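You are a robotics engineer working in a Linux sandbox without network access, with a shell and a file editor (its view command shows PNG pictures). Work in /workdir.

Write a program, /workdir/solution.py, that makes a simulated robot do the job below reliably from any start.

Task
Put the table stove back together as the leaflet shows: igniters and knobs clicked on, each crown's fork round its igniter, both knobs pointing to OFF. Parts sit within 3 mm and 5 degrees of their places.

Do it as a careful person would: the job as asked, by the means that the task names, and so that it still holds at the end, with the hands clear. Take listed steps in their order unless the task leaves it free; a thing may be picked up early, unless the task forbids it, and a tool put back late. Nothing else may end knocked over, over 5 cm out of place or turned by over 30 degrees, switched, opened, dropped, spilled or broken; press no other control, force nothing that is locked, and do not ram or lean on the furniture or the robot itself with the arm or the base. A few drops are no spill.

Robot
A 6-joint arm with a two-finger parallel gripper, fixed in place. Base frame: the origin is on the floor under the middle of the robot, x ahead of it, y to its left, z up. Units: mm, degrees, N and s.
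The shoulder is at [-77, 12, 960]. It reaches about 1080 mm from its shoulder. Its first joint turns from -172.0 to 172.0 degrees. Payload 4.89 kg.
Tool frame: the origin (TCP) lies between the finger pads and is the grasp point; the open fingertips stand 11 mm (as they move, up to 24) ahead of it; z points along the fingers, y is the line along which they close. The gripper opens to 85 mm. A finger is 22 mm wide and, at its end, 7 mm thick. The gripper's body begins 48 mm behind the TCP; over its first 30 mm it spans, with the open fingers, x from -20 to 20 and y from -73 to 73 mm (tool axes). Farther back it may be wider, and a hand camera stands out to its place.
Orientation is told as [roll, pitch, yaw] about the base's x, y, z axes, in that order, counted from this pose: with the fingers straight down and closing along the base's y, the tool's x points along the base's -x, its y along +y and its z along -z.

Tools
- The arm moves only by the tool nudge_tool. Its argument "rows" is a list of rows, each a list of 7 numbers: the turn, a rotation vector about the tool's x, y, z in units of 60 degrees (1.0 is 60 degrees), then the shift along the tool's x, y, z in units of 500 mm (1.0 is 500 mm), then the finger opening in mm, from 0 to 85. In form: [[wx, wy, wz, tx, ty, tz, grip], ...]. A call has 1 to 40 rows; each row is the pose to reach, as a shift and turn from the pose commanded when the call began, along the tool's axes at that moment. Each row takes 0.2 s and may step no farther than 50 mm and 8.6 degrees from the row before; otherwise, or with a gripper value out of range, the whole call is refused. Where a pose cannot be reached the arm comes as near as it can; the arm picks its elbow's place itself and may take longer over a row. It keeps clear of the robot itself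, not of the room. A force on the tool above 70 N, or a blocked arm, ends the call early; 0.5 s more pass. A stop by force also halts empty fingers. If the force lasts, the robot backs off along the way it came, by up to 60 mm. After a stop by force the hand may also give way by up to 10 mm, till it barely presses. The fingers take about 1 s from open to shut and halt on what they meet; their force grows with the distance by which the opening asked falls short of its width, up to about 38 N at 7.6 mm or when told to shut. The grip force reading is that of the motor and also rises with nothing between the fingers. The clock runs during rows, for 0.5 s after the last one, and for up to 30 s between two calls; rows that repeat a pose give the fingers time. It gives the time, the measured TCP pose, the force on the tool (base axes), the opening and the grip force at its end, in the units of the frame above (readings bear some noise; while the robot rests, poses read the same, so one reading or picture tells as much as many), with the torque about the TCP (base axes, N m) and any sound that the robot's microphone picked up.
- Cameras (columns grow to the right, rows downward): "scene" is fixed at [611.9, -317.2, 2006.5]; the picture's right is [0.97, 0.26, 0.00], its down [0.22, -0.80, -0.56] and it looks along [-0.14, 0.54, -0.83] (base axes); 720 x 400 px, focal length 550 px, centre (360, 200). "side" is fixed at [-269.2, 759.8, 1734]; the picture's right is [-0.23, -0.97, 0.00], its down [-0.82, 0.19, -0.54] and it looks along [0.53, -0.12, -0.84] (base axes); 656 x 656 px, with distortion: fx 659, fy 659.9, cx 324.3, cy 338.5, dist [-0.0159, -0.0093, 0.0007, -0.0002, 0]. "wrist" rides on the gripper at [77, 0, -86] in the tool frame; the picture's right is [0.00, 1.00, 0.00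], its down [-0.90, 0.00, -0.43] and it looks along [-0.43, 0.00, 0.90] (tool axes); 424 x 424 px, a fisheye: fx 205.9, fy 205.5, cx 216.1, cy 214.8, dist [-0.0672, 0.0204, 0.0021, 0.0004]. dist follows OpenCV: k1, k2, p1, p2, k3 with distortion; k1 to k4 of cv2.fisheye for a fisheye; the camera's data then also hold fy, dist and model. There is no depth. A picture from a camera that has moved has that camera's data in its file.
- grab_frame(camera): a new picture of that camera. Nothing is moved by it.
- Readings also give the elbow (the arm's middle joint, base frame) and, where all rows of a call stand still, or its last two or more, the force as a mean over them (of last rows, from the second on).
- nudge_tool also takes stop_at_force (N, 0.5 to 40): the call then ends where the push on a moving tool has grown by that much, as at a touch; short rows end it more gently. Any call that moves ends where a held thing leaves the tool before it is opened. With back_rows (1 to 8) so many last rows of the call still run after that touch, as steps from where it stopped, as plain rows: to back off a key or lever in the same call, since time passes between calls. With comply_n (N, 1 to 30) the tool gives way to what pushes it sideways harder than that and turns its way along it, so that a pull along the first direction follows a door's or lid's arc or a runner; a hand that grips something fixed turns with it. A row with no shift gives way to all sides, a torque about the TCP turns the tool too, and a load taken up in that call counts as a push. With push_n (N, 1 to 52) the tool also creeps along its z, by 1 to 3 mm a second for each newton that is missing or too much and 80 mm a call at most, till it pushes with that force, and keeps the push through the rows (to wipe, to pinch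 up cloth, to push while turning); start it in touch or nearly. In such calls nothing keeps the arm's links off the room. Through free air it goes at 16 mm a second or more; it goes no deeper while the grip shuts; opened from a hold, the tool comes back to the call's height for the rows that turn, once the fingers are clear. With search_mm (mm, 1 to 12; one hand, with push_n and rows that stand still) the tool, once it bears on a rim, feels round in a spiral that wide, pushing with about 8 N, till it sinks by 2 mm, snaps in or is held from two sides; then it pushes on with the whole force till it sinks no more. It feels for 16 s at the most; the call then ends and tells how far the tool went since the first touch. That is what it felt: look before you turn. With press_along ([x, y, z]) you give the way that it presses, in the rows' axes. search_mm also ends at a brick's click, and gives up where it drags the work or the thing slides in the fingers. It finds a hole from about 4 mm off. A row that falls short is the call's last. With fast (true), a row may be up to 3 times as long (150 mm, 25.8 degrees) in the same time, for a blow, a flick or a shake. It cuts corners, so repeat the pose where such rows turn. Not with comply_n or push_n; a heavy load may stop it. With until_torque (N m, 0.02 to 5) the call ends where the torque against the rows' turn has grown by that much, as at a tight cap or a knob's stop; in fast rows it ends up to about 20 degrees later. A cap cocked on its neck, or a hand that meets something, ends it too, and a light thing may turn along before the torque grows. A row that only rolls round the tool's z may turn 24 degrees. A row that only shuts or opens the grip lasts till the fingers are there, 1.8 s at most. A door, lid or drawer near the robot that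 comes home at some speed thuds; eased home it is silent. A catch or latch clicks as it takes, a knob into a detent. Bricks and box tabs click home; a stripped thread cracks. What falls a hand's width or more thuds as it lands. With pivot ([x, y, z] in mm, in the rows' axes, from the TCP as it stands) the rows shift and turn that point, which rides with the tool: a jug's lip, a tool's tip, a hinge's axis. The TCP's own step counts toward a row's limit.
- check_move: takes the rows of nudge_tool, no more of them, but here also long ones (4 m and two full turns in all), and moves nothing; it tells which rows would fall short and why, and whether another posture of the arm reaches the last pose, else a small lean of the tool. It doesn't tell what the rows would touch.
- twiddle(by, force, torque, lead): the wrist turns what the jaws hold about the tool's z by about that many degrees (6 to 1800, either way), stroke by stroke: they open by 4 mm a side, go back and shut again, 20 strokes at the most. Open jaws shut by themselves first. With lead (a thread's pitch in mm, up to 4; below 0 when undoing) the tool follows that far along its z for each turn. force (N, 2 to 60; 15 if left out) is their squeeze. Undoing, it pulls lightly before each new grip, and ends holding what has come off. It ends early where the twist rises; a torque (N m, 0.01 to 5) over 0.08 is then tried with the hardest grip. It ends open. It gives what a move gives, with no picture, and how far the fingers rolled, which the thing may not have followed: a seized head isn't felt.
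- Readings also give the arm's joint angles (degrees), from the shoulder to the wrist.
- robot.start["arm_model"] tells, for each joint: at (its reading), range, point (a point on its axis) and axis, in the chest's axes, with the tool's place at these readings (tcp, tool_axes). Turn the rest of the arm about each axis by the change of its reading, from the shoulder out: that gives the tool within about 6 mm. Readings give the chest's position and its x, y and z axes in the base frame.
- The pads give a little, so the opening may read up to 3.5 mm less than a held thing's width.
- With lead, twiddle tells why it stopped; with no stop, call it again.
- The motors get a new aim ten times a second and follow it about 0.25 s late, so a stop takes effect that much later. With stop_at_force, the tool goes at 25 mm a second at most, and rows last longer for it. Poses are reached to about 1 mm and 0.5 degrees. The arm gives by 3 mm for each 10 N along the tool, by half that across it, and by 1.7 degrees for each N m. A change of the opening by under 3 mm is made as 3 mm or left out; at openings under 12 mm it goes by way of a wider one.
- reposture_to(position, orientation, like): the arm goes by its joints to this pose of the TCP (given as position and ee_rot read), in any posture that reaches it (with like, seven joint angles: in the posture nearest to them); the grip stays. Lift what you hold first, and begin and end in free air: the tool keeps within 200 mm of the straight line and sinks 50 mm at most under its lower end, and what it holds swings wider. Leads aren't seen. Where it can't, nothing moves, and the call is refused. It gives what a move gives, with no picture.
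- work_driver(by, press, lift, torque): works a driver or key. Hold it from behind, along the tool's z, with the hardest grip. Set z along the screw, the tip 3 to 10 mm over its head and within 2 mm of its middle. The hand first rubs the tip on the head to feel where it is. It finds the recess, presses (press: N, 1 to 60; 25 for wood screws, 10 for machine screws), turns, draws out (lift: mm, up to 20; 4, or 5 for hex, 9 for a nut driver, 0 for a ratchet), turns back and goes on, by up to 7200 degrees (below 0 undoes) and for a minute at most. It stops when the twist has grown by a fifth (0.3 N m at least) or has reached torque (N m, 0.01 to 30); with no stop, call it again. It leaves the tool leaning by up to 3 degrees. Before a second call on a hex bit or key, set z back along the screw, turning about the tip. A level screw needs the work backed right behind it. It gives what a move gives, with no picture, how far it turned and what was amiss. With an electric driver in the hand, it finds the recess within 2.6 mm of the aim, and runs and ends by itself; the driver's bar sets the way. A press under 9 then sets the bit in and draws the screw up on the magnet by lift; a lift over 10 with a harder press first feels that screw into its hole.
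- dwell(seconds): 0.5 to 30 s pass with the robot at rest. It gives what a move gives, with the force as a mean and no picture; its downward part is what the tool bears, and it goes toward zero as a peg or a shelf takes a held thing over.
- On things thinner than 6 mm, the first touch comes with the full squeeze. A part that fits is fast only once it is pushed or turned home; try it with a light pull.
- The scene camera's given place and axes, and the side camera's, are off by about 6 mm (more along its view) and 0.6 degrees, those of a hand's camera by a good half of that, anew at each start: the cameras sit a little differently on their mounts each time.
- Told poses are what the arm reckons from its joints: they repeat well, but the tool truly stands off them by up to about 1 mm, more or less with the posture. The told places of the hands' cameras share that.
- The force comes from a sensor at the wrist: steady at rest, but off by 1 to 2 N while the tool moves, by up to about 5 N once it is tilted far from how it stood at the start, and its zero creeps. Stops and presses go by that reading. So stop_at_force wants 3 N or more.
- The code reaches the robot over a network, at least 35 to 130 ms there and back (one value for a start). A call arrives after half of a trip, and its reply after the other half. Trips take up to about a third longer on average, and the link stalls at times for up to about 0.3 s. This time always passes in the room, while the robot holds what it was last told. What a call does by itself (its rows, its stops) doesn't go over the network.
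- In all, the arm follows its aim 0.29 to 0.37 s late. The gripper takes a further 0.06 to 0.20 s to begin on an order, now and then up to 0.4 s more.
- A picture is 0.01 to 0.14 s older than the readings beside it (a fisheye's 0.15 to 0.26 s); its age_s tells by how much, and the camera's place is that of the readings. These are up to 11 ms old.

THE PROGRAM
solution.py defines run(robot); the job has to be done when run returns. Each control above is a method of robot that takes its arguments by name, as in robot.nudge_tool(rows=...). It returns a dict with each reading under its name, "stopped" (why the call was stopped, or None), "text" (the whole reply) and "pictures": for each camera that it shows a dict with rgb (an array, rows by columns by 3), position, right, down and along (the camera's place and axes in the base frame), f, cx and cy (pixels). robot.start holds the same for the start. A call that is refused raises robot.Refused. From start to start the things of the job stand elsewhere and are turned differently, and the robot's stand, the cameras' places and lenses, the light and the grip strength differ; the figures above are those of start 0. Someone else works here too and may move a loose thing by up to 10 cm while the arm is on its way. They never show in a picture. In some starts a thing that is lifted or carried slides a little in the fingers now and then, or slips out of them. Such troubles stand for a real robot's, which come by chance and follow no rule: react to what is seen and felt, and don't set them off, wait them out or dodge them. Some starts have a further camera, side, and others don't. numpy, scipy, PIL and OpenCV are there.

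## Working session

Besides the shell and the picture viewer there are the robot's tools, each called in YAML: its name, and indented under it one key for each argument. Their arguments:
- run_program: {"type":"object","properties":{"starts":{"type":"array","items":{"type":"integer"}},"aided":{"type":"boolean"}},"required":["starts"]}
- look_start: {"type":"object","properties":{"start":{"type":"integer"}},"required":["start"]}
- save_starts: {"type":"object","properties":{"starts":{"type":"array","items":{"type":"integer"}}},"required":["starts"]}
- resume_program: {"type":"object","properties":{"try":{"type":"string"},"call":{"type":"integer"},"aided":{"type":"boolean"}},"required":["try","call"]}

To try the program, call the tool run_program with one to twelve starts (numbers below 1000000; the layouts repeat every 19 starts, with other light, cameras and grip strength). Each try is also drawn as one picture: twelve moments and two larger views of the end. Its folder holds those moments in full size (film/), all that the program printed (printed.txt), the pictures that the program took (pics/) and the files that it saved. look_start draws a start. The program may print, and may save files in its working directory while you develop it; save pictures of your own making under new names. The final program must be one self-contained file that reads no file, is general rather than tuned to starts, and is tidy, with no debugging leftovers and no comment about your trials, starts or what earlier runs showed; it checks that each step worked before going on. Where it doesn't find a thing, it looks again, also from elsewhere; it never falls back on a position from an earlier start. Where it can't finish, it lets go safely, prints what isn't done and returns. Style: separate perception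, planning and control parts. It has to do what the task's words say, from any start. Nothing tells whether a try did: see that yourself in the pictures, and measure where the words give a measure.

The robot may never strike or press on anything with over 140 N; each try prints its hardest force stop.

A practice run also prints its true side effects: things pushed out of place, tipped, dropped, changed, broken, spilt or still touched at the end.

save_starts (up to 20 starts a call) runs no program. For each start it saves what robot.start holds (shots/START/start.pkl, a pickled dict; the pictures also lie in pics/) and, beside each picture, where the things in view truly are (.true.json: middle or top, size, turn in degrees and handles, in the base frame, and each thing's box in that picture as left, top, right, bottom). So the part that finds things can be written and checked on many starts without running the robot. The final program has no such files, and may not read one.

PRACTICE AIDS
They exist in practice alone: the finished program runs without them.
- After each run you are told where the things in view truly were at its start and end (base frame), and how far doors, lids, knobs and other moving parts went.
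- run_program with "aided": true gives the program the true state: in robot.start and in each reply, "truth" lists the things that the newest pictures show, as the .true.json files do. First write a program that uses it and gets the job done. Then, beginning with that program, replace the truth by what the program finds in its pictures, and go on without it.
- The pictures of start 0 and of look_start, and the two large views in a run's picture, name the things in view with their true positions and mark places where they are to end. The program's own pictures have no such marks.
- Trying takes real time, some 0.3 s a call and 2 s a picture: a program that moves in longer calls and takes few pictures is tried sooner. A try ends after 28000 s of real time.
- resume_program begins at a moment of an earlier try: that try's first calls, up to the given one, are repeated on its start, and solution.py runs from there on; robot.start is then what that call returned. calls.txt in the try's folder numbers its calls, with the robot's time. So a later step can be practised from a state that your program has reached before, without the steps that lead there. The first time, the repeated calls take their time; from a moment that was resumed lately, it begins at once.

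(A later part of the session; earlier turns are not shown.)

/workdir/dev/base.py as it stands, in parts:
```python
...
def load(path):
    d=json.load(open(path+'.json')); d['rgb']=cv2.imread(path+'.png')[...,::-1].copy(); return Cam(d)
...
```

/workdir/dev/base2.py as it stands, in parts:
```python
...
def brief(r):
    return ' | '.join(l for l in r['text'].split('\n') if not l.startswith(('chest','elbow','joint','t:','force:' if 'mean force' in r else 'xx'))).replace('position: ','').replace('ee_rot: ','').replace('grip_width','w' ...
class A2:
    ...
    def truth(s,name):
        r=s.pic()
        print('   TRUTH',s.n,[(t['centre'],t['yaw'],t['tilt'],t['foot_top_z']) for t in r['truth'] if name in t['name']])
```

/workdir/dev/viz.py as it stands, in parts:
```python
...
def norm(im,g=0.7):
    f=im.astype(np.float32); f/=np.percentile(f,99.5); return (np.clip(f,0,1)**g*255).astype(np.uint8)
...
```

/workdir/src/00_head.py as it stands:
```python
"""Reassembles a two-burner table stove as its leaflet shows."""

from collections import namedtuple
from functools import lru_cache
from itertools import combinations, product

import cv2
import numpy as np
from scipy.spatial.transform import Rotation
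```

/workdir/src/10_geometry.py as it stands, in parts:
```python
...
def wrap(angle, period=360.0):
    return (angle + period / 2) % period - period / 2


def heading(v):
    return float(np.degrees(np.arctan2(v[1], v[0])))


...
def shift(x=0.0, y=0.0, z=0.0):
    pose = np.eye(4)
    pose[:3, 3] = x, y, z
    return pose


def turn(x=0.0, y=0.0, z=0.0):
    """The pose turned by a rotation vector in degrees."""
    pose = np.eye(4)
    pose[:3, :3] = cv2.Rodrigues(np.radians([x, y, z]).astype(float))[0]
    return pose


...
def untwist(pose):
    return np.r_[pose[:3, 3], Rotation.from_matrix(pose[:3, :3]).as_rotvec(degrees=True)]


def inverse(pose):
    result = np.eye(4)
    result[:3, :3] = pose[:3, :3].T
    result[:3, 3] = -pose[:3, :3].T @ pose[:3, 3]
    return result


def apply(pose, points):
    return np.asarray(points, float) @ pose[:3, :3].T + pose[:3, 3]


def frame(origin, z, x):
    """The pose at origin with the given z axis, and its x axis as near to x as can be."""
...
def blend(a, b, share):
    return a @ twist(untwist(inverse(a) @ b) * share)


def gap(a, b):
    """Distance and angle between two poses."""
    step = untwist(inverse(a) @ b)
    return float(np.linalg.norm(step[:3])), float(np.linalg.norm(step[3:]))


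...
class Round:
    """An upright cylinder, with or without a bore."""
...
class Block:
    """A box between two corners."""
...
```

run_program:
  starts: [0]
  aided: true

```text
start 0: the program ran to its end; ended at 502 s after 285 calls; force stops 0; side effects: none; picture: runs/010_start0/film.png
truly, at the start (base frame, mm): table stove middle [317.0, 543.0, 778.0], turned -45.0 degrees; drip ring middle [-26.0, 780.0, 754.0], turned -45.0 degrees; mixer tube middle [106.0, 676.0, 761.0], turned 9.0 degrees; large burner crown middle [134.0, 742.0, 758.0], turned -45.0 degrees; large burner cap middle [230.0, 838.0, 756.0], turned -45.0 degrees; pan support middle [96.0, 902.0, 777.0], turned -45.0 degrees; drip ring middle [578.0, 191.0, 754.0], turned -128.0 degrees; mixer tube middle [465.0, 310.0, 761.0], turned -45.0 degrees; small burner crown middle [514.0, 359.0, 758.0], turned -45.0 degrees; small burner cap middle [644.0, 410.0, 756.0], turned 135.0 degrees; pan support middle [741.0, 309.0, 776.0], turned -56.0 degrees; igniter middle [151.0, 822.0, 753.0], turned 41.0 degrees; stove knob middle [12.0, 637.0, 761.0], turned 21.0 degrees; igniter middle [562.0, 438.0, 753.0], turned -52.0 degrees; stove knob middle [345.0, 286.0, 753.0], turned -41.0 degrees; grey drying board middle [73.0, 808.0, 748.0], turned -45.0 degrees
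truly, at the end (base frame, mm): table stove middle [317.0, 543.0, 778.0], turned -45.0 degrees; drip ring middle [-26.0, 780.0, 754.0], turned -45.0 degrees; mixer tube middle [106.0, 676.0, 761.0], turned 9.0 degrees; large burner crown middle [134.0, 742.0, 758.0], turned -45.0 degrees; large burner cap middle [230.0, 838.0, 756.0], turned -45.0 degrees; pan support middle [412.0, 496.0, 829.0], turned -45.0 degrees; drip ring middle [415.0, 495.0, 809.0], turned -121.0 degrees; mixer tube middle [413.0, 497.0, 818.0], turned -45.0 degrees; small burner crown middle [407.0, 490.0, 827.0], turned -45.0 degrees; small burner cap middle [412.0, 497.0, 840.0], turned 135.0 degrees; pan support middle [741.0, 309.0, 776.0], turned -56.0 degrees; igniter middle [151.0, 822.0, 753.0], turned 131.0 degrees; stove knob middle [12.0, 637.0, 761.0], turned 21.0 degrees; igniter middle [563.0, 438.0, 753.0], turned 31.0 degrees; stove knob middle [325.0, 411.0, 815.0], turned -45.0 degrees; blue drying board middle [582.0, 299.0, 748.0], turned -45.0 degrees
```

```bash
cd /workdir; ls runs/010*; cat $(find runs/010* -name log.txt) | sed 's/moment: [^|]*| //; s/mean force/mf/' | cut -c1-330
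```

```text
calls.txt
film
film.png
log.txt
pics
printed.txt
solution.py
ring (0, 0) hover [ 0.6  0.6 14.6] touch [0.4 0.5 2.5]
ring (1.5, 0) hover [ 1.3  0.  13.5] touch [1.5 0.1 2.5]
ring (-1.5, 0) hover [-1.7 -0.3 13.9] touch [-0.9 -0.4  2.3]
ring (0, 2) hover [ 0.7  0.9 13.4] touch [0.  1.7 8.8]
    search -> [-1.1  2.1  1.7] 3.6  mf: [-0.9, -0.78, 5.74] | w: 22.8 | ff: 38.1 | the tool went since the first touch: [-0.5, 0.6, -6.1] | stopped in row 2: it sank and bears again, or is held from two sides; the commanded pose is now the measured one
ring (0, -2) hover [-0.5 -1.4 14.4] touch [ 1.1 -1.3  7.9]
    search -> [2.8 0.5 2.5] 8.0  mf: [-0.23, 0.53, 6.78] | w: 22.3 | ff: 38.1 | the tool went since the first touch: [2.8, -0.7, -2.7] | stopped in row 2: it sank and bears again, or is held from two sides; the commanded pose is now the measured one
ring (3, 0) hover [ 2.9  0.6 14.4] touch [2.8 0.9 9.2]
    search -> [2.4 0.1 2. ] 3.0  mf: [-0.93, 0.57, 4.92] | w: 22.3 | ff: 37.8 | the tool went since the first touch: [-0.9, -0.2, -7.0] | stopped in row 2: it sank and bears again, or is held from two sides; the commanded pose is now the measured one
ring (0, 0) hover [ 0.   0.4 14. ] touch [0.7 0.3 7.3]
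    search -> [ 5.9 -3.   2.2] 9.6  mf: [-0.32, -0.63, 7.16] | w: 22.1 | ff: 37.7 | the tool went since the first touch: [1.3, -6.4, -1.9] | stopped in row 2: it sank and bears again, or is held from two sides; the commanded pose is now the measured one
tube (0, 0) hover [ 0.4 -0.4 16. ] touch [ 0.5  0.1 -0.4]
tube (1, 0) hover [ 1.1 -0.6 16.1] touch [ 0.6 -0.2 -0.3]
tube (-1, 0) hover [-1.3 -0.6 15.8] touch [-1.4 -0.1 -0.4]
tube (0, 1) hover [ 0.3  1.  15.9] touch [ 0.3  0.7 11.1]
    search -> [ 0.8  0.  -0.3] 3.3  mf: [-2.73, -1.41, 5.51] | w: 24.0 | ff: 37.9 | the tool went since the first touch: [0.2, -0.7, -11.1] | stopped in row 2: it sank and bears again, or is held from two sides; the commanded pose is now the measured one
tube (0, -1) hover [ 0.2 -1.3 16.1] touch [ 0.1 -0.8 -0.3]
tube (2, 0) hover [ 1.7  0.2 15.8] touch [ 1.3  0.5 11.3]
    search -> [ 0.8 -0.2 -0.6] 3.7  mf: [-2.68, -0.14, 5.68] | w: 24.0 | ff: 38.3 | the tool went since the first touch: [-0.4, -0.1, -11.0] | stopped in row 2: it sank and bears again, or is held from two sides; the commanded pose is now the measured one
tube (0, -2) hover [-0.2 -2.1 15.7] touch [-0.4 -1.8 -0.5]
tube (3, 2) hover [ 3.2  2.1 16.1] touch [ 3.1  2.5 11.5]
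    search -> [ 0.3  0.1 -0.4] 6.3  mf: [-0.97, -0.56, 6.35] | w: 24.0 | ff: 38.0 | the tool went since the first touch: [-3.5, 0.3, -12.0] | stopped in row 2: it sank and bears again, or is held from two sides; the commanded pose is now the measured one
tube (0, 0) hover [ 0.3 -0.4 15.8] touch [ 0.3  0.2 -0.4]
crown (0, 0) hover [ 0.3 -0.2 20.1] touch [-0.3  0.4 -0.4]
crown (1, 0) hover [ 1.5 -0.5 20.3] touch [ 1.3  0.1 -0.3]
crown (-1, 0) hover [-1.3 -0.1 19.6] touch [-0.9 -0.4 12.3]
    search -> [ 1.3 -1.7 -0.4] 7.7  mf: [-0.54, -0.88, 6.18] | w: 46.1 | ff: 37.3 | the tool went since the first touch: [0.4, -2.9, 0.2] | stopped in row 2: it sank and bears again, or is held from two sides; the commanded pose is now the measured one
crown (0, 1) hover [-0.   0.1 20.1] touch [ 0.5  0.7 -0.6]
crown (0, -1) hover [-0.5 -1.1 20.4] touch [-0.5 -0.7 -0.7]
crown (2, 0) hover [ 2.1 -0.5 19.7] touch [ 2.1 -0.1 13.4]
    search -> [ 0.1 -2.5 -0.6] 5.7  mf: [-0.77, 0.06, 5.98] | w: 46.1 | ff: 37.4 | the tool went since the first touch: [-3.1, -0.2, -13.9] | stopped in row 2: it sank and bears again, or is held from two sides; the commanded pose is now the measured one
crown (0, -2) hover [ 0.5 -1.3 19.7] touch [-0.2 -1.8 -0.6]
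crown (3, 2) hover [ 3.4  2.2 19.8] touch [ 3.2  2.1 13.2]
    search -> [ 0.1  1.8 -0.7] 6.8  mf: [-0.92, -0.46, 6.35] | w: 46.1 | ff: 37.4 | the tool went since the first touch: [-2.6, 2.0, -14.0] | stopped in row 2: it sank and bears again, or is held from two sides; the commanded pose is now the measured one
crown (0, 0) hover [ 0.1  0.4 19.9] touch [ 0.2  0.4 -0.8]
cap (0, 0) hover [-0.2 -0.4 12. ] touch [-0.2 -0.1  0.2]
cap (1, 0) hover [ 1.  -0.3 11.7] touch [ 0.8 -0.1  0.4]
cap (-1, 0) hover [-1.2 -0.3 11.7] touch [-1.2 -0.1  0.3]
cap (0, 1) hover [ 0.3  0.4 12.3] touch [0.3 0.5 0.4]
cap (0, -1) hover [-0.4 -0.4 11.9] touch [-0.4 -0.4  0.4]
cap (2, 0) hover [ 2.  -0.1 12.3] touch [ 2.3 -0.1  0.4]
cap (0, -2) hover [-0.4 -2.1 12.3] touch [-0.2 -2.   0.4]
cap (3, 2) hover [ 3.   1.8 11.6] touch [3.  1.8 6.4]
    search -> [2.6 0.7 0.5] 3.3  mf: [-1.95, -0.68, 6.5] | w: 45.6 | ff: 36.5 | the tool went since the first touch: [-1.1, -0.7, -5.8] | stopped in row 2: it sank and bears again, or is held from two sides; the commanded pose is now the measured one
cap (0, 0) hover [-0.1  0.1 12.1] touch [-0.1  0.   0.2]
support (0, 0) hover [-0.4  0.2 11.9] touch [ 0.1  0.3 -2.6]
support (1.5, 0) hover [ 1.   0.2 12.1] touch [ 1.   0.1 -2.3]
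support (-1.5, 0) hover [-1.4  0.2 12.3] touch [-1.6  0.3 -2.4]
support (0, 2) hover [-0.6  1.8 11.7] touch [-0.4  1.8 -2.7]
support (0, -2) hover [-0.  -2.4 11.8] touch [-0.4 -0.9  0.1]
support (0, 0, 2) hover [ 0.6 -1.1 12.4] touch [ 0.1 -0.5  3.2]
    search -> [-0.9  1.8 -3.6] 6.6  mf: [-0.58, 0.48, 3.97] | w: 6.0 | ff: 37.1 | the tool went since the first touch: [0.8, 2.4, -5.0] | stopped in row 2: it sank and bears again, or is held from two sides; the commanded pose is now the measured one
support (3, 0) hover [ 3.4  0.3 11.9] touch [2.5 0.1 1. ]
support (0, 0) hover [ 0.9  0.5 11.9] touch [ 0.3 -0.4 -3.1]
knob (0, 0) hover [ 0.6  0.2 15.8] touch [ 0.8  0.5 10.8]
    search -> [-0.5  0.8  1.7] 3.7  mf: [-1.78, 1.04, 6.51] | w: 12.0 | ff: 38.1 | the tool went since the first touch: [-0.8, 1.0, -9.2] | stopped in row 2: it sank and bears again, or is held from two sides; the commanded pose is now the measured one
knob (1, 0) hover [ 1.   0.2 15.7] touch [ 0.4  1.  10.4]
    search -> [0.3 0.7 1.6] 3.6  mf: [-1.75, 0.88, 6.62] | w: 12.0 | ff: 38.0 | the tool went since the first touch: [-0.6, 0.4, -8.7] | stopped in row 2: it sank and bears again, or is held from two sides; the commanded pose is now the measured one
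knob (-1, 0) hover [-1.5  0.1 15.6] touch [-1.2  0.4 11. ]
    search -> [-0.   1.9  2. ] 7.3  mf: [0.78, -1.47, 7.01] | w: 12.0 | ff: 38.0 | the tool went since the first touch: [1.1, 0.3, 0.2] | stopped in row 2: it sank and bears again, or is held from two sides; the commanded pose is now the measured one
knob (0, 1) hover [-0.   1.5 15.1] touch [ 0.1  1.6 10.1]
    search -> [-0.   0.7  1.6] 3.6  mf: [-1.99, -0.82, 7.01] | w: 12.0 | ff: 37.5 | the tool went since the first touch: [-0.5, -0.5, -8.6] | stopped in row 2: it sank and bears again, or is held from two sides; the commanded pose is now the measured one
knob (0, -1) hover [ 0.6 -0.4 15.9] touch [ 0.2 -0.2 10.9]
    search -> [-0.8  1.5  1.6] 6.6  mf: [0.4, 2.27, 6.1] | w: 12.0 | ff: 38.5 | the tool went since the first touch: [0.2, 1.2, 0.1] | stopped in row 2: it sank and bears again, or is held from two sides; the commanded pose is now the measured one
knob (0, 0, 8) hover [-0.   0.6 15.8] touch [-0.   1.   1.8]
knob (0, 0, 30) hover [-0.  -0.7 15.8] touch [ 0.1 -0.1 10.7]
    search -> [-0.7  1.6  1.7] 6.9  mf: [0.49, 0.55, 6.37] | w: 12.0 | ff: 37.3 | the tool went since the first touch: [0.4, 1.2, 0.2] | stopped in row 2: it sank and bears again, or is held from two sides; the commanded pose is now the measured one
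knob (2, 0) hover [ 2.1  0.2 15.9] touch [ 2.   0.6 11.9]
    search -> [-0.3  0.6  1.5] 4.1  mf: [-0.9, -0.28, 6.27] | w: 12.0 | ff: 38.1 | the tool went since the first touch: [-1.6, 1.9, -10.3] | stopped in row 2: it sank and bears again, or is held from two sides; the commanded pose is now the measured one
knob (0, -2) hover [ 0.1 -1.7 15.9] touch [-0.  -1.7 11.9]
    search -> [-0.7  0.5  1.6] 4.4  mf: [-0.72, -0.17, 6.41] | w: 12.0 | ff: 38.0 | the tool went since the first touch: [0.8, 2.1, -10.3] | stopped in row 2: it sank and bears again, or is held from two sides; the commanded pose is now the measured one
knob (3, 2) hover [ 3.   2.4 16. ] touch [ 3.   2.7 11.9]
    search -> [0.1 1.  1.5] 5.6  mf: [-1.34, -0.92, 7.24] | w: 12.0 | ff: 38.4 | the tool went since the first touch: [-3.2, 0.9, -10.3] | stopped in row 2: it sank and bears again, or is held from two sides; the commanded pose is now the measured one
knob (0, 0) hover [-0.6 -0.1 15.9] touch [-0.1  0.4 10.1]
    search -> [-0.9  1.6  1.7] 6.3  mf: [-0.8, -0.71, 7.13] | w: 12.0 | ff: 37.7 | the tool went since the first touch: [0.1, 1.0, 0.2] | stopped in row 2: it sank and bears again, or is held from two sides; the commanded pose is now the measured one
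[('pan support', [412.0, 496.0, 829.0], -45.0, 0), ('drip ring', [415.0, 495.0, 809.0], -121.0, 3), ('mixer tube', [413.0, 497.0, 818.0], -45.0, 0), ('small burner crown', [407.0, 490.0, 827.0], -45.0, 0), ('small burner cap', [412.0, 497.0, 840.0], 135.0, 0), ('stove knob', [325.0, 411.0, 815.0], -45.0, 0)]
```

```bash
cd /workdir/dev; cat > c1.py <<'E'
exec(open('core0.py').read())
np.set_printoptions(precision=2,suppress=True,linewidth=200)
D0=np.diag([-1.,1,-1,1])
for i in range(19):
    s=pickle.load(open(f'../shots/{i}/start.pkl','rb'))
    T=shift(*s['position']); T[:3,:3]=Rotation.from_euler('xyz',s['ee_rot'],degrees=True).as_matrix(); T=T@D0
    out=[]
    for n,p in s['pictures'].items():
        out.append(f"{n} {p['rgb'].shape[:2]} f{p['f']:.0f} {p.get('model')} {'dist' in p}")
    p=s['pictures']['wrist']; m=inverse(T)@frame(p['position'],p['along'],p['right'])
    print(i,s['position'],m[:3,3],m[:3,2],out)
print({k:v for k,v in p.items() if k!='rgb'}); print(s.keys())
E
python3 c1.py
```

```text
0 [-30.7, 504.7, 1025.5] [ 76.4   -0.62 -86.7 ] [-0.43  0.    0.9 ] ['scene (400, 720) f550 None False', 'wrist (424, 424) f206 fisheye True', 'side (656, 656) f659 radial True']
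1 [308.9, 389.4, 1115.6] [ 76.6    0.65 -86.4 ] [-0.43  0.    0.9 ] ['scene (400, 720) f462 None False', 'wrist (424, 424) f206 fisheye True', 'side (656, 656) f662 radial True']
2 [626.8, 116.4, 1093.2] [ 77.3  -0.4 -86.6] [-0.43  0.    0.9 ] ['scene (400, 720) f454 None False', 'wrist (424, 424) f206 fisheye True', 'side (656, 656) f852 radial True']
3 [568.1, 268.5, 1022.0] [ 77.2   0.2 -86.7] [-0.43 -0.    0.9 ] ['scene (400, 720) f474 None False', 'wrist (424, 424) f206 fisheye True', 'side (656, 656) f837 radial True']
4 [346.5, 500.2, 1065.2] [ 77.6  -0.1 -87.1] [-0.43  0.    0.9 ] ['scene (400, 720) f550 None False', 'wrist (424, 424) f206 fisheye True', 'side (656, 656) f878 radial True']
5 [190.2, 470.6, 1035.5] [ 76.8  -0.4 -86.6] [-0.43  0.    0.9 ] ['scene (400, 720) f420 None False', 'wrist (424, 424) f206 fisheye True', 'side (656, 656) f878 radial True']
6 [277.4, 558.4, 1108.2] [ 77.3   0.3 -86.8] [-0.43  0.    0.9 ] ['scene (400, 720) f464 None False', 'wrist (424, 424) f206 fisheye True', 'side (656, 656) f853 radial True']
7 [533.3, 122.2, 1023.3] [ 77.4   0.5 -87. ] [-0.43 -0.    0.9 ] ['scene (400, 720) f464 None False', 'wrist (424, 424) f206 fisheye True', 'side (656, 656) f609 radial True']
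8 [564.4, 140.8, 1075.0] [ 77.15  -0.05 -86.57] [-0.43  0.    0.9 ] ['scene (400, 720) f373 None False', 'wrist (424, 424) f206 fisheye True', 'side (656, 656) f652 radial True']
9 [321.9, 390.8, 1106.5] [ 77.2  -0.4 -86.8] [-0.43  0.    0.9 ] ['scene (400, 720) f550 None False', 'wrist (424, 424) f206 fisheye True', 'side (656, 656) f591 radial True']
10 [268.7, 341.7, 1076.6] [ 77.6   -0.16 -86.2 ] [-0.43  0.    0.9 ] ['scene (400, 720) f379 None False', 'wrist (424, 424) f206 fisheye True', 'side (656, 656) f640 radial True']
11 [261.8, 529.6, 1056.8] [ 76.4    0.13 -86.7 ] [-0.43 -0.    0.9 ] ['scene (400, 720) f498 None False', 'wrist (424, 424) f206 fisheye True', 'side (656, 656) f878 radial True']
12 [435.0, 293.1, 1085.2] [ 77.6   0.1 -86.3] [-0.43  0.    0.9 ] ['scene (400, 720) f495 None False', 'wrist (424, 424) f206 fisheye True', 'side (656, 656) f644 radial True']
13 [501.2, 73.1, 1100.5] [ 77.1   0.6 -86.6] [-0.43  0.    0.9 ] ['scene (400, 720) f375 None False', 'wrist (424, 424) f206 fisheye True', 'side (656, 656) f616 radial True']
14 [338.5, 347.0, 1107.7] [ 76.5   0.6 -86.8] [-0.43  0.    0.9 ] ['scene (400, 720) f550 None False', 'wrist (424, 424) f206 fisheye True', 'side (656, 656) f673 radial True']
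15 [573.9, -268.8, 1050.2] [ 76.7    0.35 -86.9 ] [-0.43 -0.    0.9 ] ['scene (400, 720) f434 None False', 'wrist (424, 424) f206 fisheye True', 'side (656, 656) f878 radial True']
16 [274.2, 512.2, 1046.4] [ 76.2  -0.1 -86.8] [-0.43 -0.    0.9 ] ['scene (400, 720) f462 None False', 'wrist (424, 424) f206 fisheye True', 'side (656, 656) f559 radial True']
17 [330.7, 468.8, 1039.9] [ 77.35  -0.13 -86.77] [-0.43 -0.    0.9 ] ['scene (400, 720) f510 None False', 'wrist (424, 424) f206 fisheye True', 'side (656, 656) f706 radial True']
18 [69.5, 515.2, 1100.8] [ 77.5  -0.1 -86.6] [-0.43  0.    0.9 ] ['scene (400, 720) f410 None False', 'wrist (424, 424) f206 fisheye True', 'side (656, 656) f774 radial True']
{'position': array([  -8. ,  515.1, 1187.4]), 'right': array([0., 1., 0.]), 'down': array([ 0.9 , -0.  ,  0.43]), 'along': array([ 0.43,  0.  , -0.9 ]), 'f': 205.9, 'cx': 216.1, 'cy': 214.8, 'fy': 205.5, 'dist': array([-0.07,  0.02,  0.  ,  0.  ]), 'model': 'fisheye', 'age_s': 0.191}
dict_keys(['stopped', 'text', 't', 'position', 'ee_rot', 'force', 'moment', 'grip_width', 'finger_force', 'joint angles', 'elbow', 'chest position', 'chest axes', 'pictures', 'arm_model'])
```

```bash
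cd /workdir; cat > src/20_models.py <<'E'

# ======================================================================================
# Models (mm). A part's origin is the middle of its underside, its z points up when fitted.
# The stove's origin is the middle of its top, its x points to the small burner, its y to the back.
# ======================================================================================

BLACK, WHITE, BRASS, METAL = "black", "white", "brass", "metal"

STOVE_HALF = np.array([202.0, 127.0])
STOVE_HEIGHT = 60.0
USUAL_STOVE_TOP = 800.0
MAT_HEIGHT = 8.0
BURNER_Y, PIN_Y, SPINDLE_Y = 35.0, -1.0, -88.0
Burner = namedtuple("Burner", "name x cup_radius crown_radius")
BURNERS = (Burner("large", -100.0, 26.0, 29.0), Burner("small", 100.0, 20.0, 23.0))


def stove_solids():
    solids = [Block([*-STOVE_HALF, -STOVE_HEIGHT], [*STOVE_HALF, 0], spacing=12)]
    for burner in BURNERS:
        x = burner.x
        solids += [Round(42.3, 0, 3, at=(x, BURNER_Y), spacing=8),
                   Round(burner.cup_radius, 5, 16.5, bore=12.4, at=(x, BURNER_Y), spacing=5),
                   Round(2, 5, 12.3, at=(x, PIN_Y), shade=BRASS),
                   Round(2.9, 0, 11, at=(x, SPINDLE_Y), shade=BRASS),
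                   Round(2, 0, 0, at=(x, SPINDLE_Y + 25))]
        solids += [Round(4.7, 0, 6, at=(x + dx, BURNER_Y + dy), shade=BLACK)
                   for dx, dy in product((-63.2, 63.2), repeat=2)]
    return solids


def tip_length(opening):
    """How far the fingertips stand ahead of the TCP."""
    return np.sqrt(57.0 ** 2 - ((opening - 11) / 2) ** 2) - 32.5


@lru_cache(maxsize=None)
def hand_solids(opening):
    """The gripper and its camera in the tool frame."""
    tip, half = tip_length(opening), opening / 2
    solids = [Block([-20, -45 - half * 0.66, -80], [20, 45 + half * 0.66, -48]),
              Block([-62, -45, -220], [45, 45, -66]),
              Block([45, -22, -130], [100, 22, -88])]
    for side in (-1, 1):
        solids += [Block([-11, side * half, tip - 38], [11, side * (half + 7), tip]),
                   Block([-8, side * half, tip - 38], [8, side * (half + 13), tip - 8]),
                   Block([-14, side * (half + 2), tip - 70], [14, side * (half + 30), tip - 30])]
    return solids


def crown_solids(radius):
    fork = [Block([side * 6.5, 3 - radius, 3], [side * 10.4, -41, 7], shade=METAL) for side in (-1, 1)]
    return [Round(radius, 0, 20.7, bore=13, shade=METAL)] + fork


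def cap_solids(radius):
    return [Round(radius, 8, 15.4, shade=BLACK), Round(11, 0, 8, shade=BLACK)]


def support_solids():
    bars = [([-75, -75, 0], [75, -69, 8]), ([-3, -75, 8], [3, -69, 52]), ([-3, -71, 49], [3, -36, 57.5])]
    return [Block(low, high, turn(z=angle), shade=BLACK, spacing=5)
            for angle in (0, 90, 180, 270) for low, high in bars]
E
cat > src/50_arm.py <<'E'

# ======================================================================================
# Control
# ======================================================================================

FINGERS_DOWN = np.diag([-1.0, 1.0, -1.0, 1.0])


def pose_of(reading):
    pose = shift(*reading["position"])
    pose[:3, :3] = Rotation.from_euler("xyz", reading["ee_rot"], degrees=True).as_matrix()
    return pose @ FINGERS_DOWN


def upright_hand(position, yaw):
    """Fingers straight down, with the camera on the side that faces away from yaw."""
    return shift(*position) @ turn(z=yaw) @ FINGERS_DOWN


def raised(pose, height):
    return shift(z=height) @ pose


def wrist_turn(pose):
    """How far the hand is turned from having its camera toward the robot."""
    return wrap(heading(pose[:3, 1]) - 90 - heading(pose[:3, 3]))


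def waypoints(start, end, step, turn_step=8.0):
    """Poses on the straight way to end; the wrist turns the way that keeps it off its stop."""
    yaws = [heading(pose[:3, 3]) + wrist_turn(pose) for pose in (start, end)]
    leans = [turn(z=-yaw) @ shift(*-pose[:3, 3]) @ pose for yaw, pose in zip(yaws, (start, end))]
    angle = abs(yaws[1] - yaws[0]) + gap(*leans)[1]
    way = end[:3, 3] - start[:3, 3]
    count = int(np.ceil(max(np.linalg.norm(way) / step, angle / turn_step, 1)))
    return [shift(*(start[:3, 3] + share * way)) @ turn(z=yaws[0] + share * (yaws[1] - yaws[0]))
            @ blend(*leans, share) for share in np.arange(1, count + 1) / count]
E
cat > dev/e8.py <<'E'

import pickle
def run(robot):
    aim=[pose_of(robot.start)]; recs=[]
    def go(T,g,rest=2):
        ps=waypoints(aim[0],T,45)+[T]*rest
        for i in range(0,len(ps),20):
            rows=[]
            for p in ps[i:i+20]:
                u=untwist(inverse(aim[0])@p); rows.append([float(x) for x in [*u[3:]/60,*u[:3]/500,g]])
            r=robot.nudge_tool(rows=rows)
            if r['stopped'] or 'out of reach' in r['text']: print('short',T[:3,3],r['text'][-200:]); aim[0]=pose_of(r); return
            aim[0]=ps[i:i+20][-1]
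    def pic(tag):
        r=robot.grab_frame(camera='wrist'); r['tag']=tag; recs.append(r); return r
    recs.append(dict(robot.start,tag='start'))
    st=[t for t in robot.start['truth'] if t['name']=='table stove'][0]
    S=shift(*st['centre'][:2],800)@turn(z=st['yaw']); c=S[:3,3]; az=heading(c)
    go(shift(z=max(0,1040-aim[0][2,3]))@aim[0],85,0)
    yaw=min([st['yaw']+90*k for k in range(-3,4)],key=lambda y:abs(y-az))
    G=shift(*c)@turn(z=yaw)
    go(upright_hand(apply(G,[50,0,240]),yaw),85); pic('stove')
    for p,dy,lean in [((20,0,130),0,0),((-10,-50,80),70,0),((-10,50,80),-70,0),((0,-70,70),0,25),((0,70,70),0,-25),((20,0,60),0,0)]:
        go(upright_hand(apply(G,p),yaw+dy)@turn(x=lean),85); pic('cal')
    go(upright_hand(apply(G,[20,0,230]),yaw),85,0)
    for y in (-220,-420,220,420):
        go(upright_hand(apply(G,[60,y,230]),yaw),85); pic('survey')
    things=[]
    for r in recs:
        for t in r['truth']:
            if 'board' not in t['name'] and 'table' not in t['name'] and not any(u['name']==t['name'] and np.linalg.norm(np.subtract(u['centre'],t['centre']))<20 for u in things): things.append(t)
    rng=np.random.default_rng(int(abs(robot.start['position'][0])*10))
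    things.sort(key=lambda t:rng.random()-(t['name']=='igniter')*.7-(3<t['tilt']<85)*.6-('crown' in t['name'])*.2)
    for t in sorted(things[:5],key=lambda t:-heading(t['centre'])):
        p=np.array(t['centre']); p[2]=t['foot_top_z'][1]; y=heading(p)+rng.uniform(-60,60)
        T=upright_hand(p+[0,0,14],y); w=min(85,int(min(t['size'][:2])+16)) if t['size'][0]<100 else 36
        go(raised(aim[0],max(0,900-aim[0][2,3])),w,0); go(raised(T@shift(y=50),900-T[2,3]),w,0)
        go(raised(T@shift(y=50),90),w); pic(('A',t)); go(raised(T@shift(y=-50),90),w); pic(('B',t)); go(raised(T,22),w); pic(('C',t))
    go(raised(aim[0],100),85,0)
    pickle.dump(recs,open('recs.pkl','wb'))
E
cat src/00_head.py src/10_geometry.py src/50_arm.py dev/e8.py > solution.py
```

```text
(no output)
```

run_program:
  starts: [19,20,21,22]
  aided: true

```text
start 19: the program ran to its end; ended at 75 s after 65 calls; force stops 0; side effects: none; picture: runs/011_start19/film.png
truly, at the start (base frame, mm): table stove middle [317.0, 543.0, 778.0], turned -45.0 degrees; drip ring middle [-26.0, 780.0, 754.0], turned -45.0 degrees; mixer tube middle [106.0, 676.0, 761.0], turned 9.0 degrees; large burner crown middle [134.0, 742.0, 758.0], turned -45.0 degrees; large burner cap middle [230.0, 838.0, 756.0], turned -45.0 degrees; pan support middle [96.0, 902.0, 777.0], turned -45.0 degrees; drip ring middle [578.0, 191.0, 754.0], turned -128.0 degrees; mixer tube middle [465.0, 310.0, 761.0], turned -45.0 degrees; small burner crown middle [514.0, 359.0, 758.0], turned -45.0 degrees; small burner cap middle [644.0, 409.0, 756.0], turned 135.0 degrees; pan support middle [741.0, 309.0, 776.0], turned -56.0 degrees; igniter middle [152.0, 822.0, 753.0], turned 41.0 degrees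; stove knob middle [12.0, 637.0, 761.0], turned 21.0 degrees; igniter middle [562.0, 438.0, 753.0], turned -52.0 degrees; stove knob middle [345.0, 286.0, 753.0], turned -41.0 degrees; blue drying board middle [582.0, 299.0, 748.0], turned -45.0 degrees
truly, at the end (base frame, mm): table stove middle [317.0, 543.0, 778.0], turned -45.0 degrees; drip ring middle [-26.0, 780.0, 754.0], turned -45.0 degrees; mixer tube middle [106.0, 676.0, 761.0], turned 9.0 degrees; large burner crown middle [134.0, 742.0, 758.0], turned -45.0 degrees; large burner cap middle [230.0, 838.0, 756.0], turned -45.0 degrees; pan support middle [96.0, 902.0, 777.0], turned -45.0 degrees; drip ring middle [578.0, 191.0, 754.0], turned -128.0 degrees; mixer tube middle [465.0, 310.0, 761.0], turned -45.0 degrees; small burner crown middle [514.0, 359.0, 758.0], turned -45.0 degrees; small burner cap middle [644.0, 409.0, 756.0], turned 135.0 degrees; pan support middle [741.0, 309.0, 776.0], turned -56.0 degrees; igniter middle [152.0, 822.0, 753.0], turned 41.0 degrees; stove knob middle [12.0, 637.0, 761.0], turned 21.0 degrees; igniter middle [562.0, 438.0, 753.0], turned -52.0 degrees; stove knob middle [345.0, 286.0, 753.0], turned -41.0 degrees; blue drying board middle [582.0, 299.0, 748.0], turned -45.0 degrees
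short [  62.44155877  882.41125497 1030.        ] ; short by 21.0 mm and 0.0 degrees)
joints allow a turn about the tool's z of: [140.0, -210.0]
chest position: [-0.1, 0.2, 960.1]
chest axes: [[1.0, 0.0002, 0.0], [-0.0002, 1.0, 0.0], [0.0, 0.0, 1.0]]

start 20: the program ran to its end; ended at 77 s after 65 calls; force stops 0; side effects: none; picture: runs/011_start20/film.png
truly, at the start (base frame, mm): table stove middle [317.0, 543.0, 778.0], turned -45.0 degrees; drip ring middle [-26.0, 780.0, 754.0], turned -45.0 degrees; mixer tube middle [83.0, 692.0, 761.0], turned -45.0 degrees; large burner crown middle [134.0, 742.0, 758.0], turned -45.0 degrees; large burner cap middle [248.0, 835.0, 756.0], turned -78.0 degrees; pan support middle [96.0, 902.0, 777.0], turned -45.0 degrees; drip ring middle [554.0, 167.0, 754.0], turned 132.0 degrees; mixer tube middle [465.0, 310.0, 761.0], turned -45.0 degrees; small burner crown middle [514.0, 359.0, 758.0], turned -45.0 degrees; small burner cap middle [585.0, 518.0, 749.0], turned 97.0 degrees; pan support middle [741.0, 394.0, 776.0], turned -42.0 degrees; igniter middle [204.0, 773.0, 753.0], turned -1.0 degrees; stove knob middle [25.0, 602.0, 759.0], turned 149.0 degrees; igniter middle [561.0, 413.0, 762.0], turned -45.0 degrees; stove knob middle [449.0, 247.0, 761.0], turned -69.0 degrees; blue drying board middle [582.0, 299.0, 748.0], turned -45.0 degrees
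truly, at the end (base frame, mm): table stove middle [317.0, 543.0, 778.0], turned -45.0 degrees; drip ring middle [-26.0, 780.0, 754.0], turned -45.0 degrees; mixer tube middle [83.0, 692.0, 761.0], turned -45.0 degrees; large burner crown middle [134.0, 742.0, 758.0], turned -45.0 degrees; large burner cap middle [248.0, 835.0, 756.0], turned -78.0 degrees; pan support middle [96.0, 902.0, 777.0], turned -45.0 degrees; drip ring middle [554.0, 167.0, 754.0], turned 132.0 degrees; mixer tube middle [465.0, 310.0, 761.0], turned -45.0 degrees; small burner crown middle [514.0, 359.0, 758.0], turned -45.0 degrees; small burner cap middle [585.0, 518.0, 749.0], turned 97.0 degrees; pan support middle [741.0, 394.0, 776.0], turned -42.0 degrees; igniter middle [204.0, 773.0, 753.0], turned -1.0 degrees; stove knob middle [25.0, 602.0, 759.0], turned 149.0 degrees; igniter middle [561.0, 413.0, 762.0], turned -45.0 degrees; stove knob middle [449.0, 247.0, 761.0], turned -69.0 degrees; blue drying board middle [582.0, 299.0, 748.0], turned -45.0 degrees
short [  62.44155877  882.41125497 1030.        ] ; short by 21.0 mm and 0.0 degrees)
joints allow a turn about the tool's z of: [140.0, -210.0]
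chest position: [-0.0, 0.0, 960.0]
chest axes: [[1.0, 0.0002, 0.0], [-0.0002, 1.0, 0.0], [0.0, 0.0, 1.0]]

start 21: the program ran to its end; ended at 83 s after 65 calls; force stops 0; side effects: none; picture: runs/011_start21/film.png
truly, at the start (base frame, mm): table stove middle [423.0, 437.0, 778.0], turned -45.0 degrees; drip ring middle [80.0, 674.0, 754.0], turned -45.0 degrees; mixer tube middle [190.0, 585.0, 761.0], turned -45.0 degrees; large burner crown middle [240.0, 636.0, 758.0], turned -45.0 degrees; large burner cap middle [336.0, 732.0, 756.0], turned -45.0 degrees; pan support middle [202.0, 796.0, 777.0], turned -45.0 degrees; drip ring middle [629.0, 80.0, 754.0], turned -146.0 degrees; mixer tube middle [559.0, 221.0, 761.0], turned -146.0 degrees; small burner crown middle [620.0, 252.0, 758.0], turned -45.0 degrees; small burner cap middle [722.0, 301.0, 756.0], turned -131.0 degrees; pan support middle [868.0, 264.0, 775.0], turned -46.0 degrees; igniter middle [214.0, 552.0, 753.0], turned -14.0 degrees; stove knob middle [141.0, 544.0, 761.0], turned -80.0 degrees; igniter middle [680.0, 412.0, 745.0], turned 93.0 degrees; stove knob middle [671.0, 213.0, 761.0], turned -1.0 degrees
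truly, at the end (base frame, mm): table stove middle [423.0, 437.0, 778.0], turned -45.0 degrees; drip ring middle [80.0, 674.0, 754.0], turned -45.0 degrees; mixer tube middle [190.0, 585.0, 761.0], turned -45.0 degrees; large burner crown middle [240.0, 636.0, 758.0], turned -45.0 degrees; large burner cap middle [336.0, 732.0, 756.0], turned -45.0 degrees; pan support middle [202.0, 796.0, 777.0], turned -45.0 degrees; drip ring middle [629.0, 80.0, 754.0], turned -146.0 degrees; mixer tube middle [559.0, 221.0, 761.0], turned -146.0 degrees; small burner crown middle [620.0, 252.0, 758.0], turned -45.0 degrees; small burner cap middle [722.0, 301.0, 756.0], turned -131.0 degrees; pan support middle [868.0, 264.0, 775.0], turned -46.0 degrees; igniter middle [214.0, 552.0, 753.0], turned -14.0 degrees; stove knob middle [141.0, 544.0, 761.0], turned -80.0 degrees; igniter middle [680.0, 412.0, 745.0], turned 93.0 degrees; stove knob middle [671.0, 213.0, 761.0], turned -1.0 degrees; blue drying board middle [688.0, 193.0, 748.0], turned -45.0 degrees

start 22: the program ran to its end; ended at 77 s after 65 calls; force stops 0; side effects: none; picture: runs/011_start22/film.png
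truly, at the start (base frame, mm): table stove middle [458.0, 543.0, 778.0], turned -45.0 degrees; drip ring middle [115.0, 780.0, 754.0], turned -45.0 degrees; mixer tube middle [225.0, 692.0, 761.0], turned -45.0 degrees; large burner crown middle [286.0, 751.0, 758.0], turned -118.0 degrees; large burner cap middle [371.0, 838.0, 756.0], turned -45.0 degrees; pan support middle [264.0, 932.0, 777.0], turned 41.0 degrees; drip ring middle [695.0, 200.0, 754.0], turned -45.0 degrees; mixer tube middle [607.0, 310.0, 761.0], turned -45.0 degrees; small burner crown middle [655.0, 359.0, 758.0], turned -45.0 degrees; small burner cap middle [769.0, 482.0, 756.0], turned -70.0 degrees; pan support middle [858.0, 336.0, 777.0], turned 144.0 degrees; igniter middle [213.0, 738.0, 753.0], turned -55.0 degrees; stove knob middle [162.0, 663.0, 761.0], turned -88.0 degrees; igniter middle [742.0, 411.0, 753.0], turned 97.0 degrees; stove knob middle [551.0, 246.0, 761.0], turned -175.0 degrees; blue drying board middle [723.0, 299.0, 748.0], turned -45.0 degrees
truly, at the end (base frame, mm): table stove middle [458.0, 543.0, 778.0], turned -45.0 degrees; drip ring middle [115.0, 780.0, 754.0], turned -45.0 degrees; mixer tube middle [225.0, 692.0, 761.0], turned -45.0 degrees; large burner crown middle [286.0, 751.0, 758.0], turned -118.0 degrees; large burner cap middle [371.0, 838.0, 756.0], turned -45.0 degrees; pan support middle [264.0, 932.0, 777.0], turned 41.0 degrees; drip ring middle [695.0, 200.0, 754.0], turned -45.0 degrees; mixer tube middle [607.0, 310.0, 761.0], turned -45.0 degrees; small burner crown middle [655.0, 359.0, 758.0], turned -45.0 degrees; small burner cap middle [769.0, 482.0, 756.0], turned -70.0 degrees; pan support middle [858.0, 336.0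, 777.0], turned 144.0 degrees; igniter middle [213.0, 738.0, 753.0], turned -55.0 degrees; stove knob middle [162.0, 663.0, 761.0], turned -88.0 degrees; igniter middle [742.0, 411.0, 753.0], turned 97.0 degrees; stove knob middle [551.0, 246.0, 761.0], turned -175.0 degrees; blue drying board middle [723.0, 299.0, 748.0], turned -45.0 degrees
short [ 203.44155877  882.41125497 1030.        ] ; short by 7.0 mm and 0.0 degrees)
joints allow a turn about the tool's z of: [150.0, -190.0]
chest position: [-0.0, -0.1, 959.9]
chest axes: [[1.0, 0.0002, 0.0], [-0.0002, 1.0, 0.0], [0.0, 0.0, 1.0]]
```

```bash
cd /workdir/dev; cat > c2.py <<'E'
exec(open('core0.py').read())
np.set_printoptions(precision=2,suppress=True,linewidth=200)
s=pickle.load(open('../shots/0/start.pkl','rb')); print(s['arm_model'])
import re
lay=None
for l in open('../tmp/truth.txt'):
    if l.startswith('---'): lay=l.split()[1]; continue
    m=re.match(r'\s+([a-z ]+) \[([^\]]*)\]',l); c=eval(m[2])
    if np.hypot(*c[:2])>860 and 'board' not in l: print(lay,m[1],round(np.hypot(*c[:2])),end='; ')
exec(open('../src/50_arm.py').read())
R=pickle.load(open('../runs/011_start19/recs.pkl','rb'))
print()
for r in R[:14]:
    p=r['pictures']['wrist']; m=inverse(pose_of(r))@frame(p['position'],p['along'],p['right']); print(untwist(m),p['age_s'],r['position'],r['ee_rot'],p['position'])
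E
python3 c2.py
```

```text
{'at': [85.03, 2.75, 0.0, 104.67, 107.55, 90.03, 84.93], 'range': [[-170.0, 170.0], [-95.0, 112.0], [0.0, 0.0], [2.0, 164.0], [-66.0, 273.0], [-170.0, 170.0], [-175.0, 175.0]], 'point': [[60.0, 0.0, 0.0], [-77.5, 12.0, 0.0], [-77.5, 12.0, 0.0], [54.8, 20.9, 424.5], [87.2, 393.5, 307.2], [-39.3, 404.5, 307.2], [-30.6, 504.4, 207.4]], 'axis': [[0.0, 0.0, 1.0], [-0.9962, 0.0866, 0.0], [0.0, 0.0, 0.0], [-0.9962, 0.0866, 0.0], [0.9962, -0.0866, 0.0], [-0.0866, -0.9962, -0.0023], [0.0008, 0.0023, -1.0]], 'slides': [False, False, False, False, False, False, False], 'tcp': [-30.5, 504.7, 65.4], 'tool_axes': [[-1.0, -0.0017, -0.0008], [-0.0017, 1.0, 0.0023], [0.0008, 0.0023, -1.0]]}
0 large burner cap 869; 0 pan support 907; 1 large burner cap 871; 1 pan support 907; 2 pan support 908; 3 large burner cap 916; 3 pan support 969; 3 pan support 921; 3 small burner cap 908; 4 igniter 957; 4 igniter 967; 4 large burner cap 911; 4 mixer tube 881; 4 pan support 1031; 4 pan support 1008; 4 small burner cap 921; 5 large burner cap 1016; 5 large burner crown 880; 5 pan support 1002; 5 pan support 985; 5 small burner cap 919; 6 large burner cap 895; 6 pan support 923; 6 pan support 865; 7 pan support 884; 7 pan support 887; 8 large burner cap 932; 8 pan support 909; 8 pan support 935; 8 small burner cap 914; 9 large burner cap 925; 9 pan support 917; 9 pan support 892; 10 large burner cap 917; 10 pan support 909; 10 pan support 984; 10 small burner cap 886; 11 igniter 883; 11 igniter 924; 11 large burner cap 947; 11 pan support 953; 11 pan support 975; 11 small burner cap 921; 12 igniter 950; 12 large burner cap 935; 12 pan support 1021; 12 pan support 881; 12 small burner cap 870; 13 large burner cap 904; 13 pan support 890; 13 pan support 866; 13 stove knob 873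; 14 pan support 865; 14 pan support 945; 15 pan support 905; 16 igniter 916; 16 large burner cap 964; 16 pan support 987; 16 pan support 942; 16 small burner cap 862; 17 large burner cap 870; 17 pan support 931; 17 pan support 890; 18 igniter 914; 18 igniter 892; 18 large burner cap 963; 18 pan support 977; 18 pan support 994; 18 small burner cap 944; 
[ 76.3   -0.5  -86.8  -19.94 -20.05  88.35] 0.172 [523.8, 199.7, 1113.0] [0.0, 0.0, 0.0] [ 447.5  199.2 1199.8]Traceback (most recent call last):
  File "/workdir/dev/c2.py", line 14, in <module>
    p=r['pictures']['wrist']; m=inverse(pose_of(r))@frame(p['position'],p['along'],p['right']); print(untwist(m),p['age_s'],r['position'],r['ee_rot'],p['position'])
                                        ~~~~~~~^^^
  File "<string>", line 10, in pose_of
KeyError: 'position'
```

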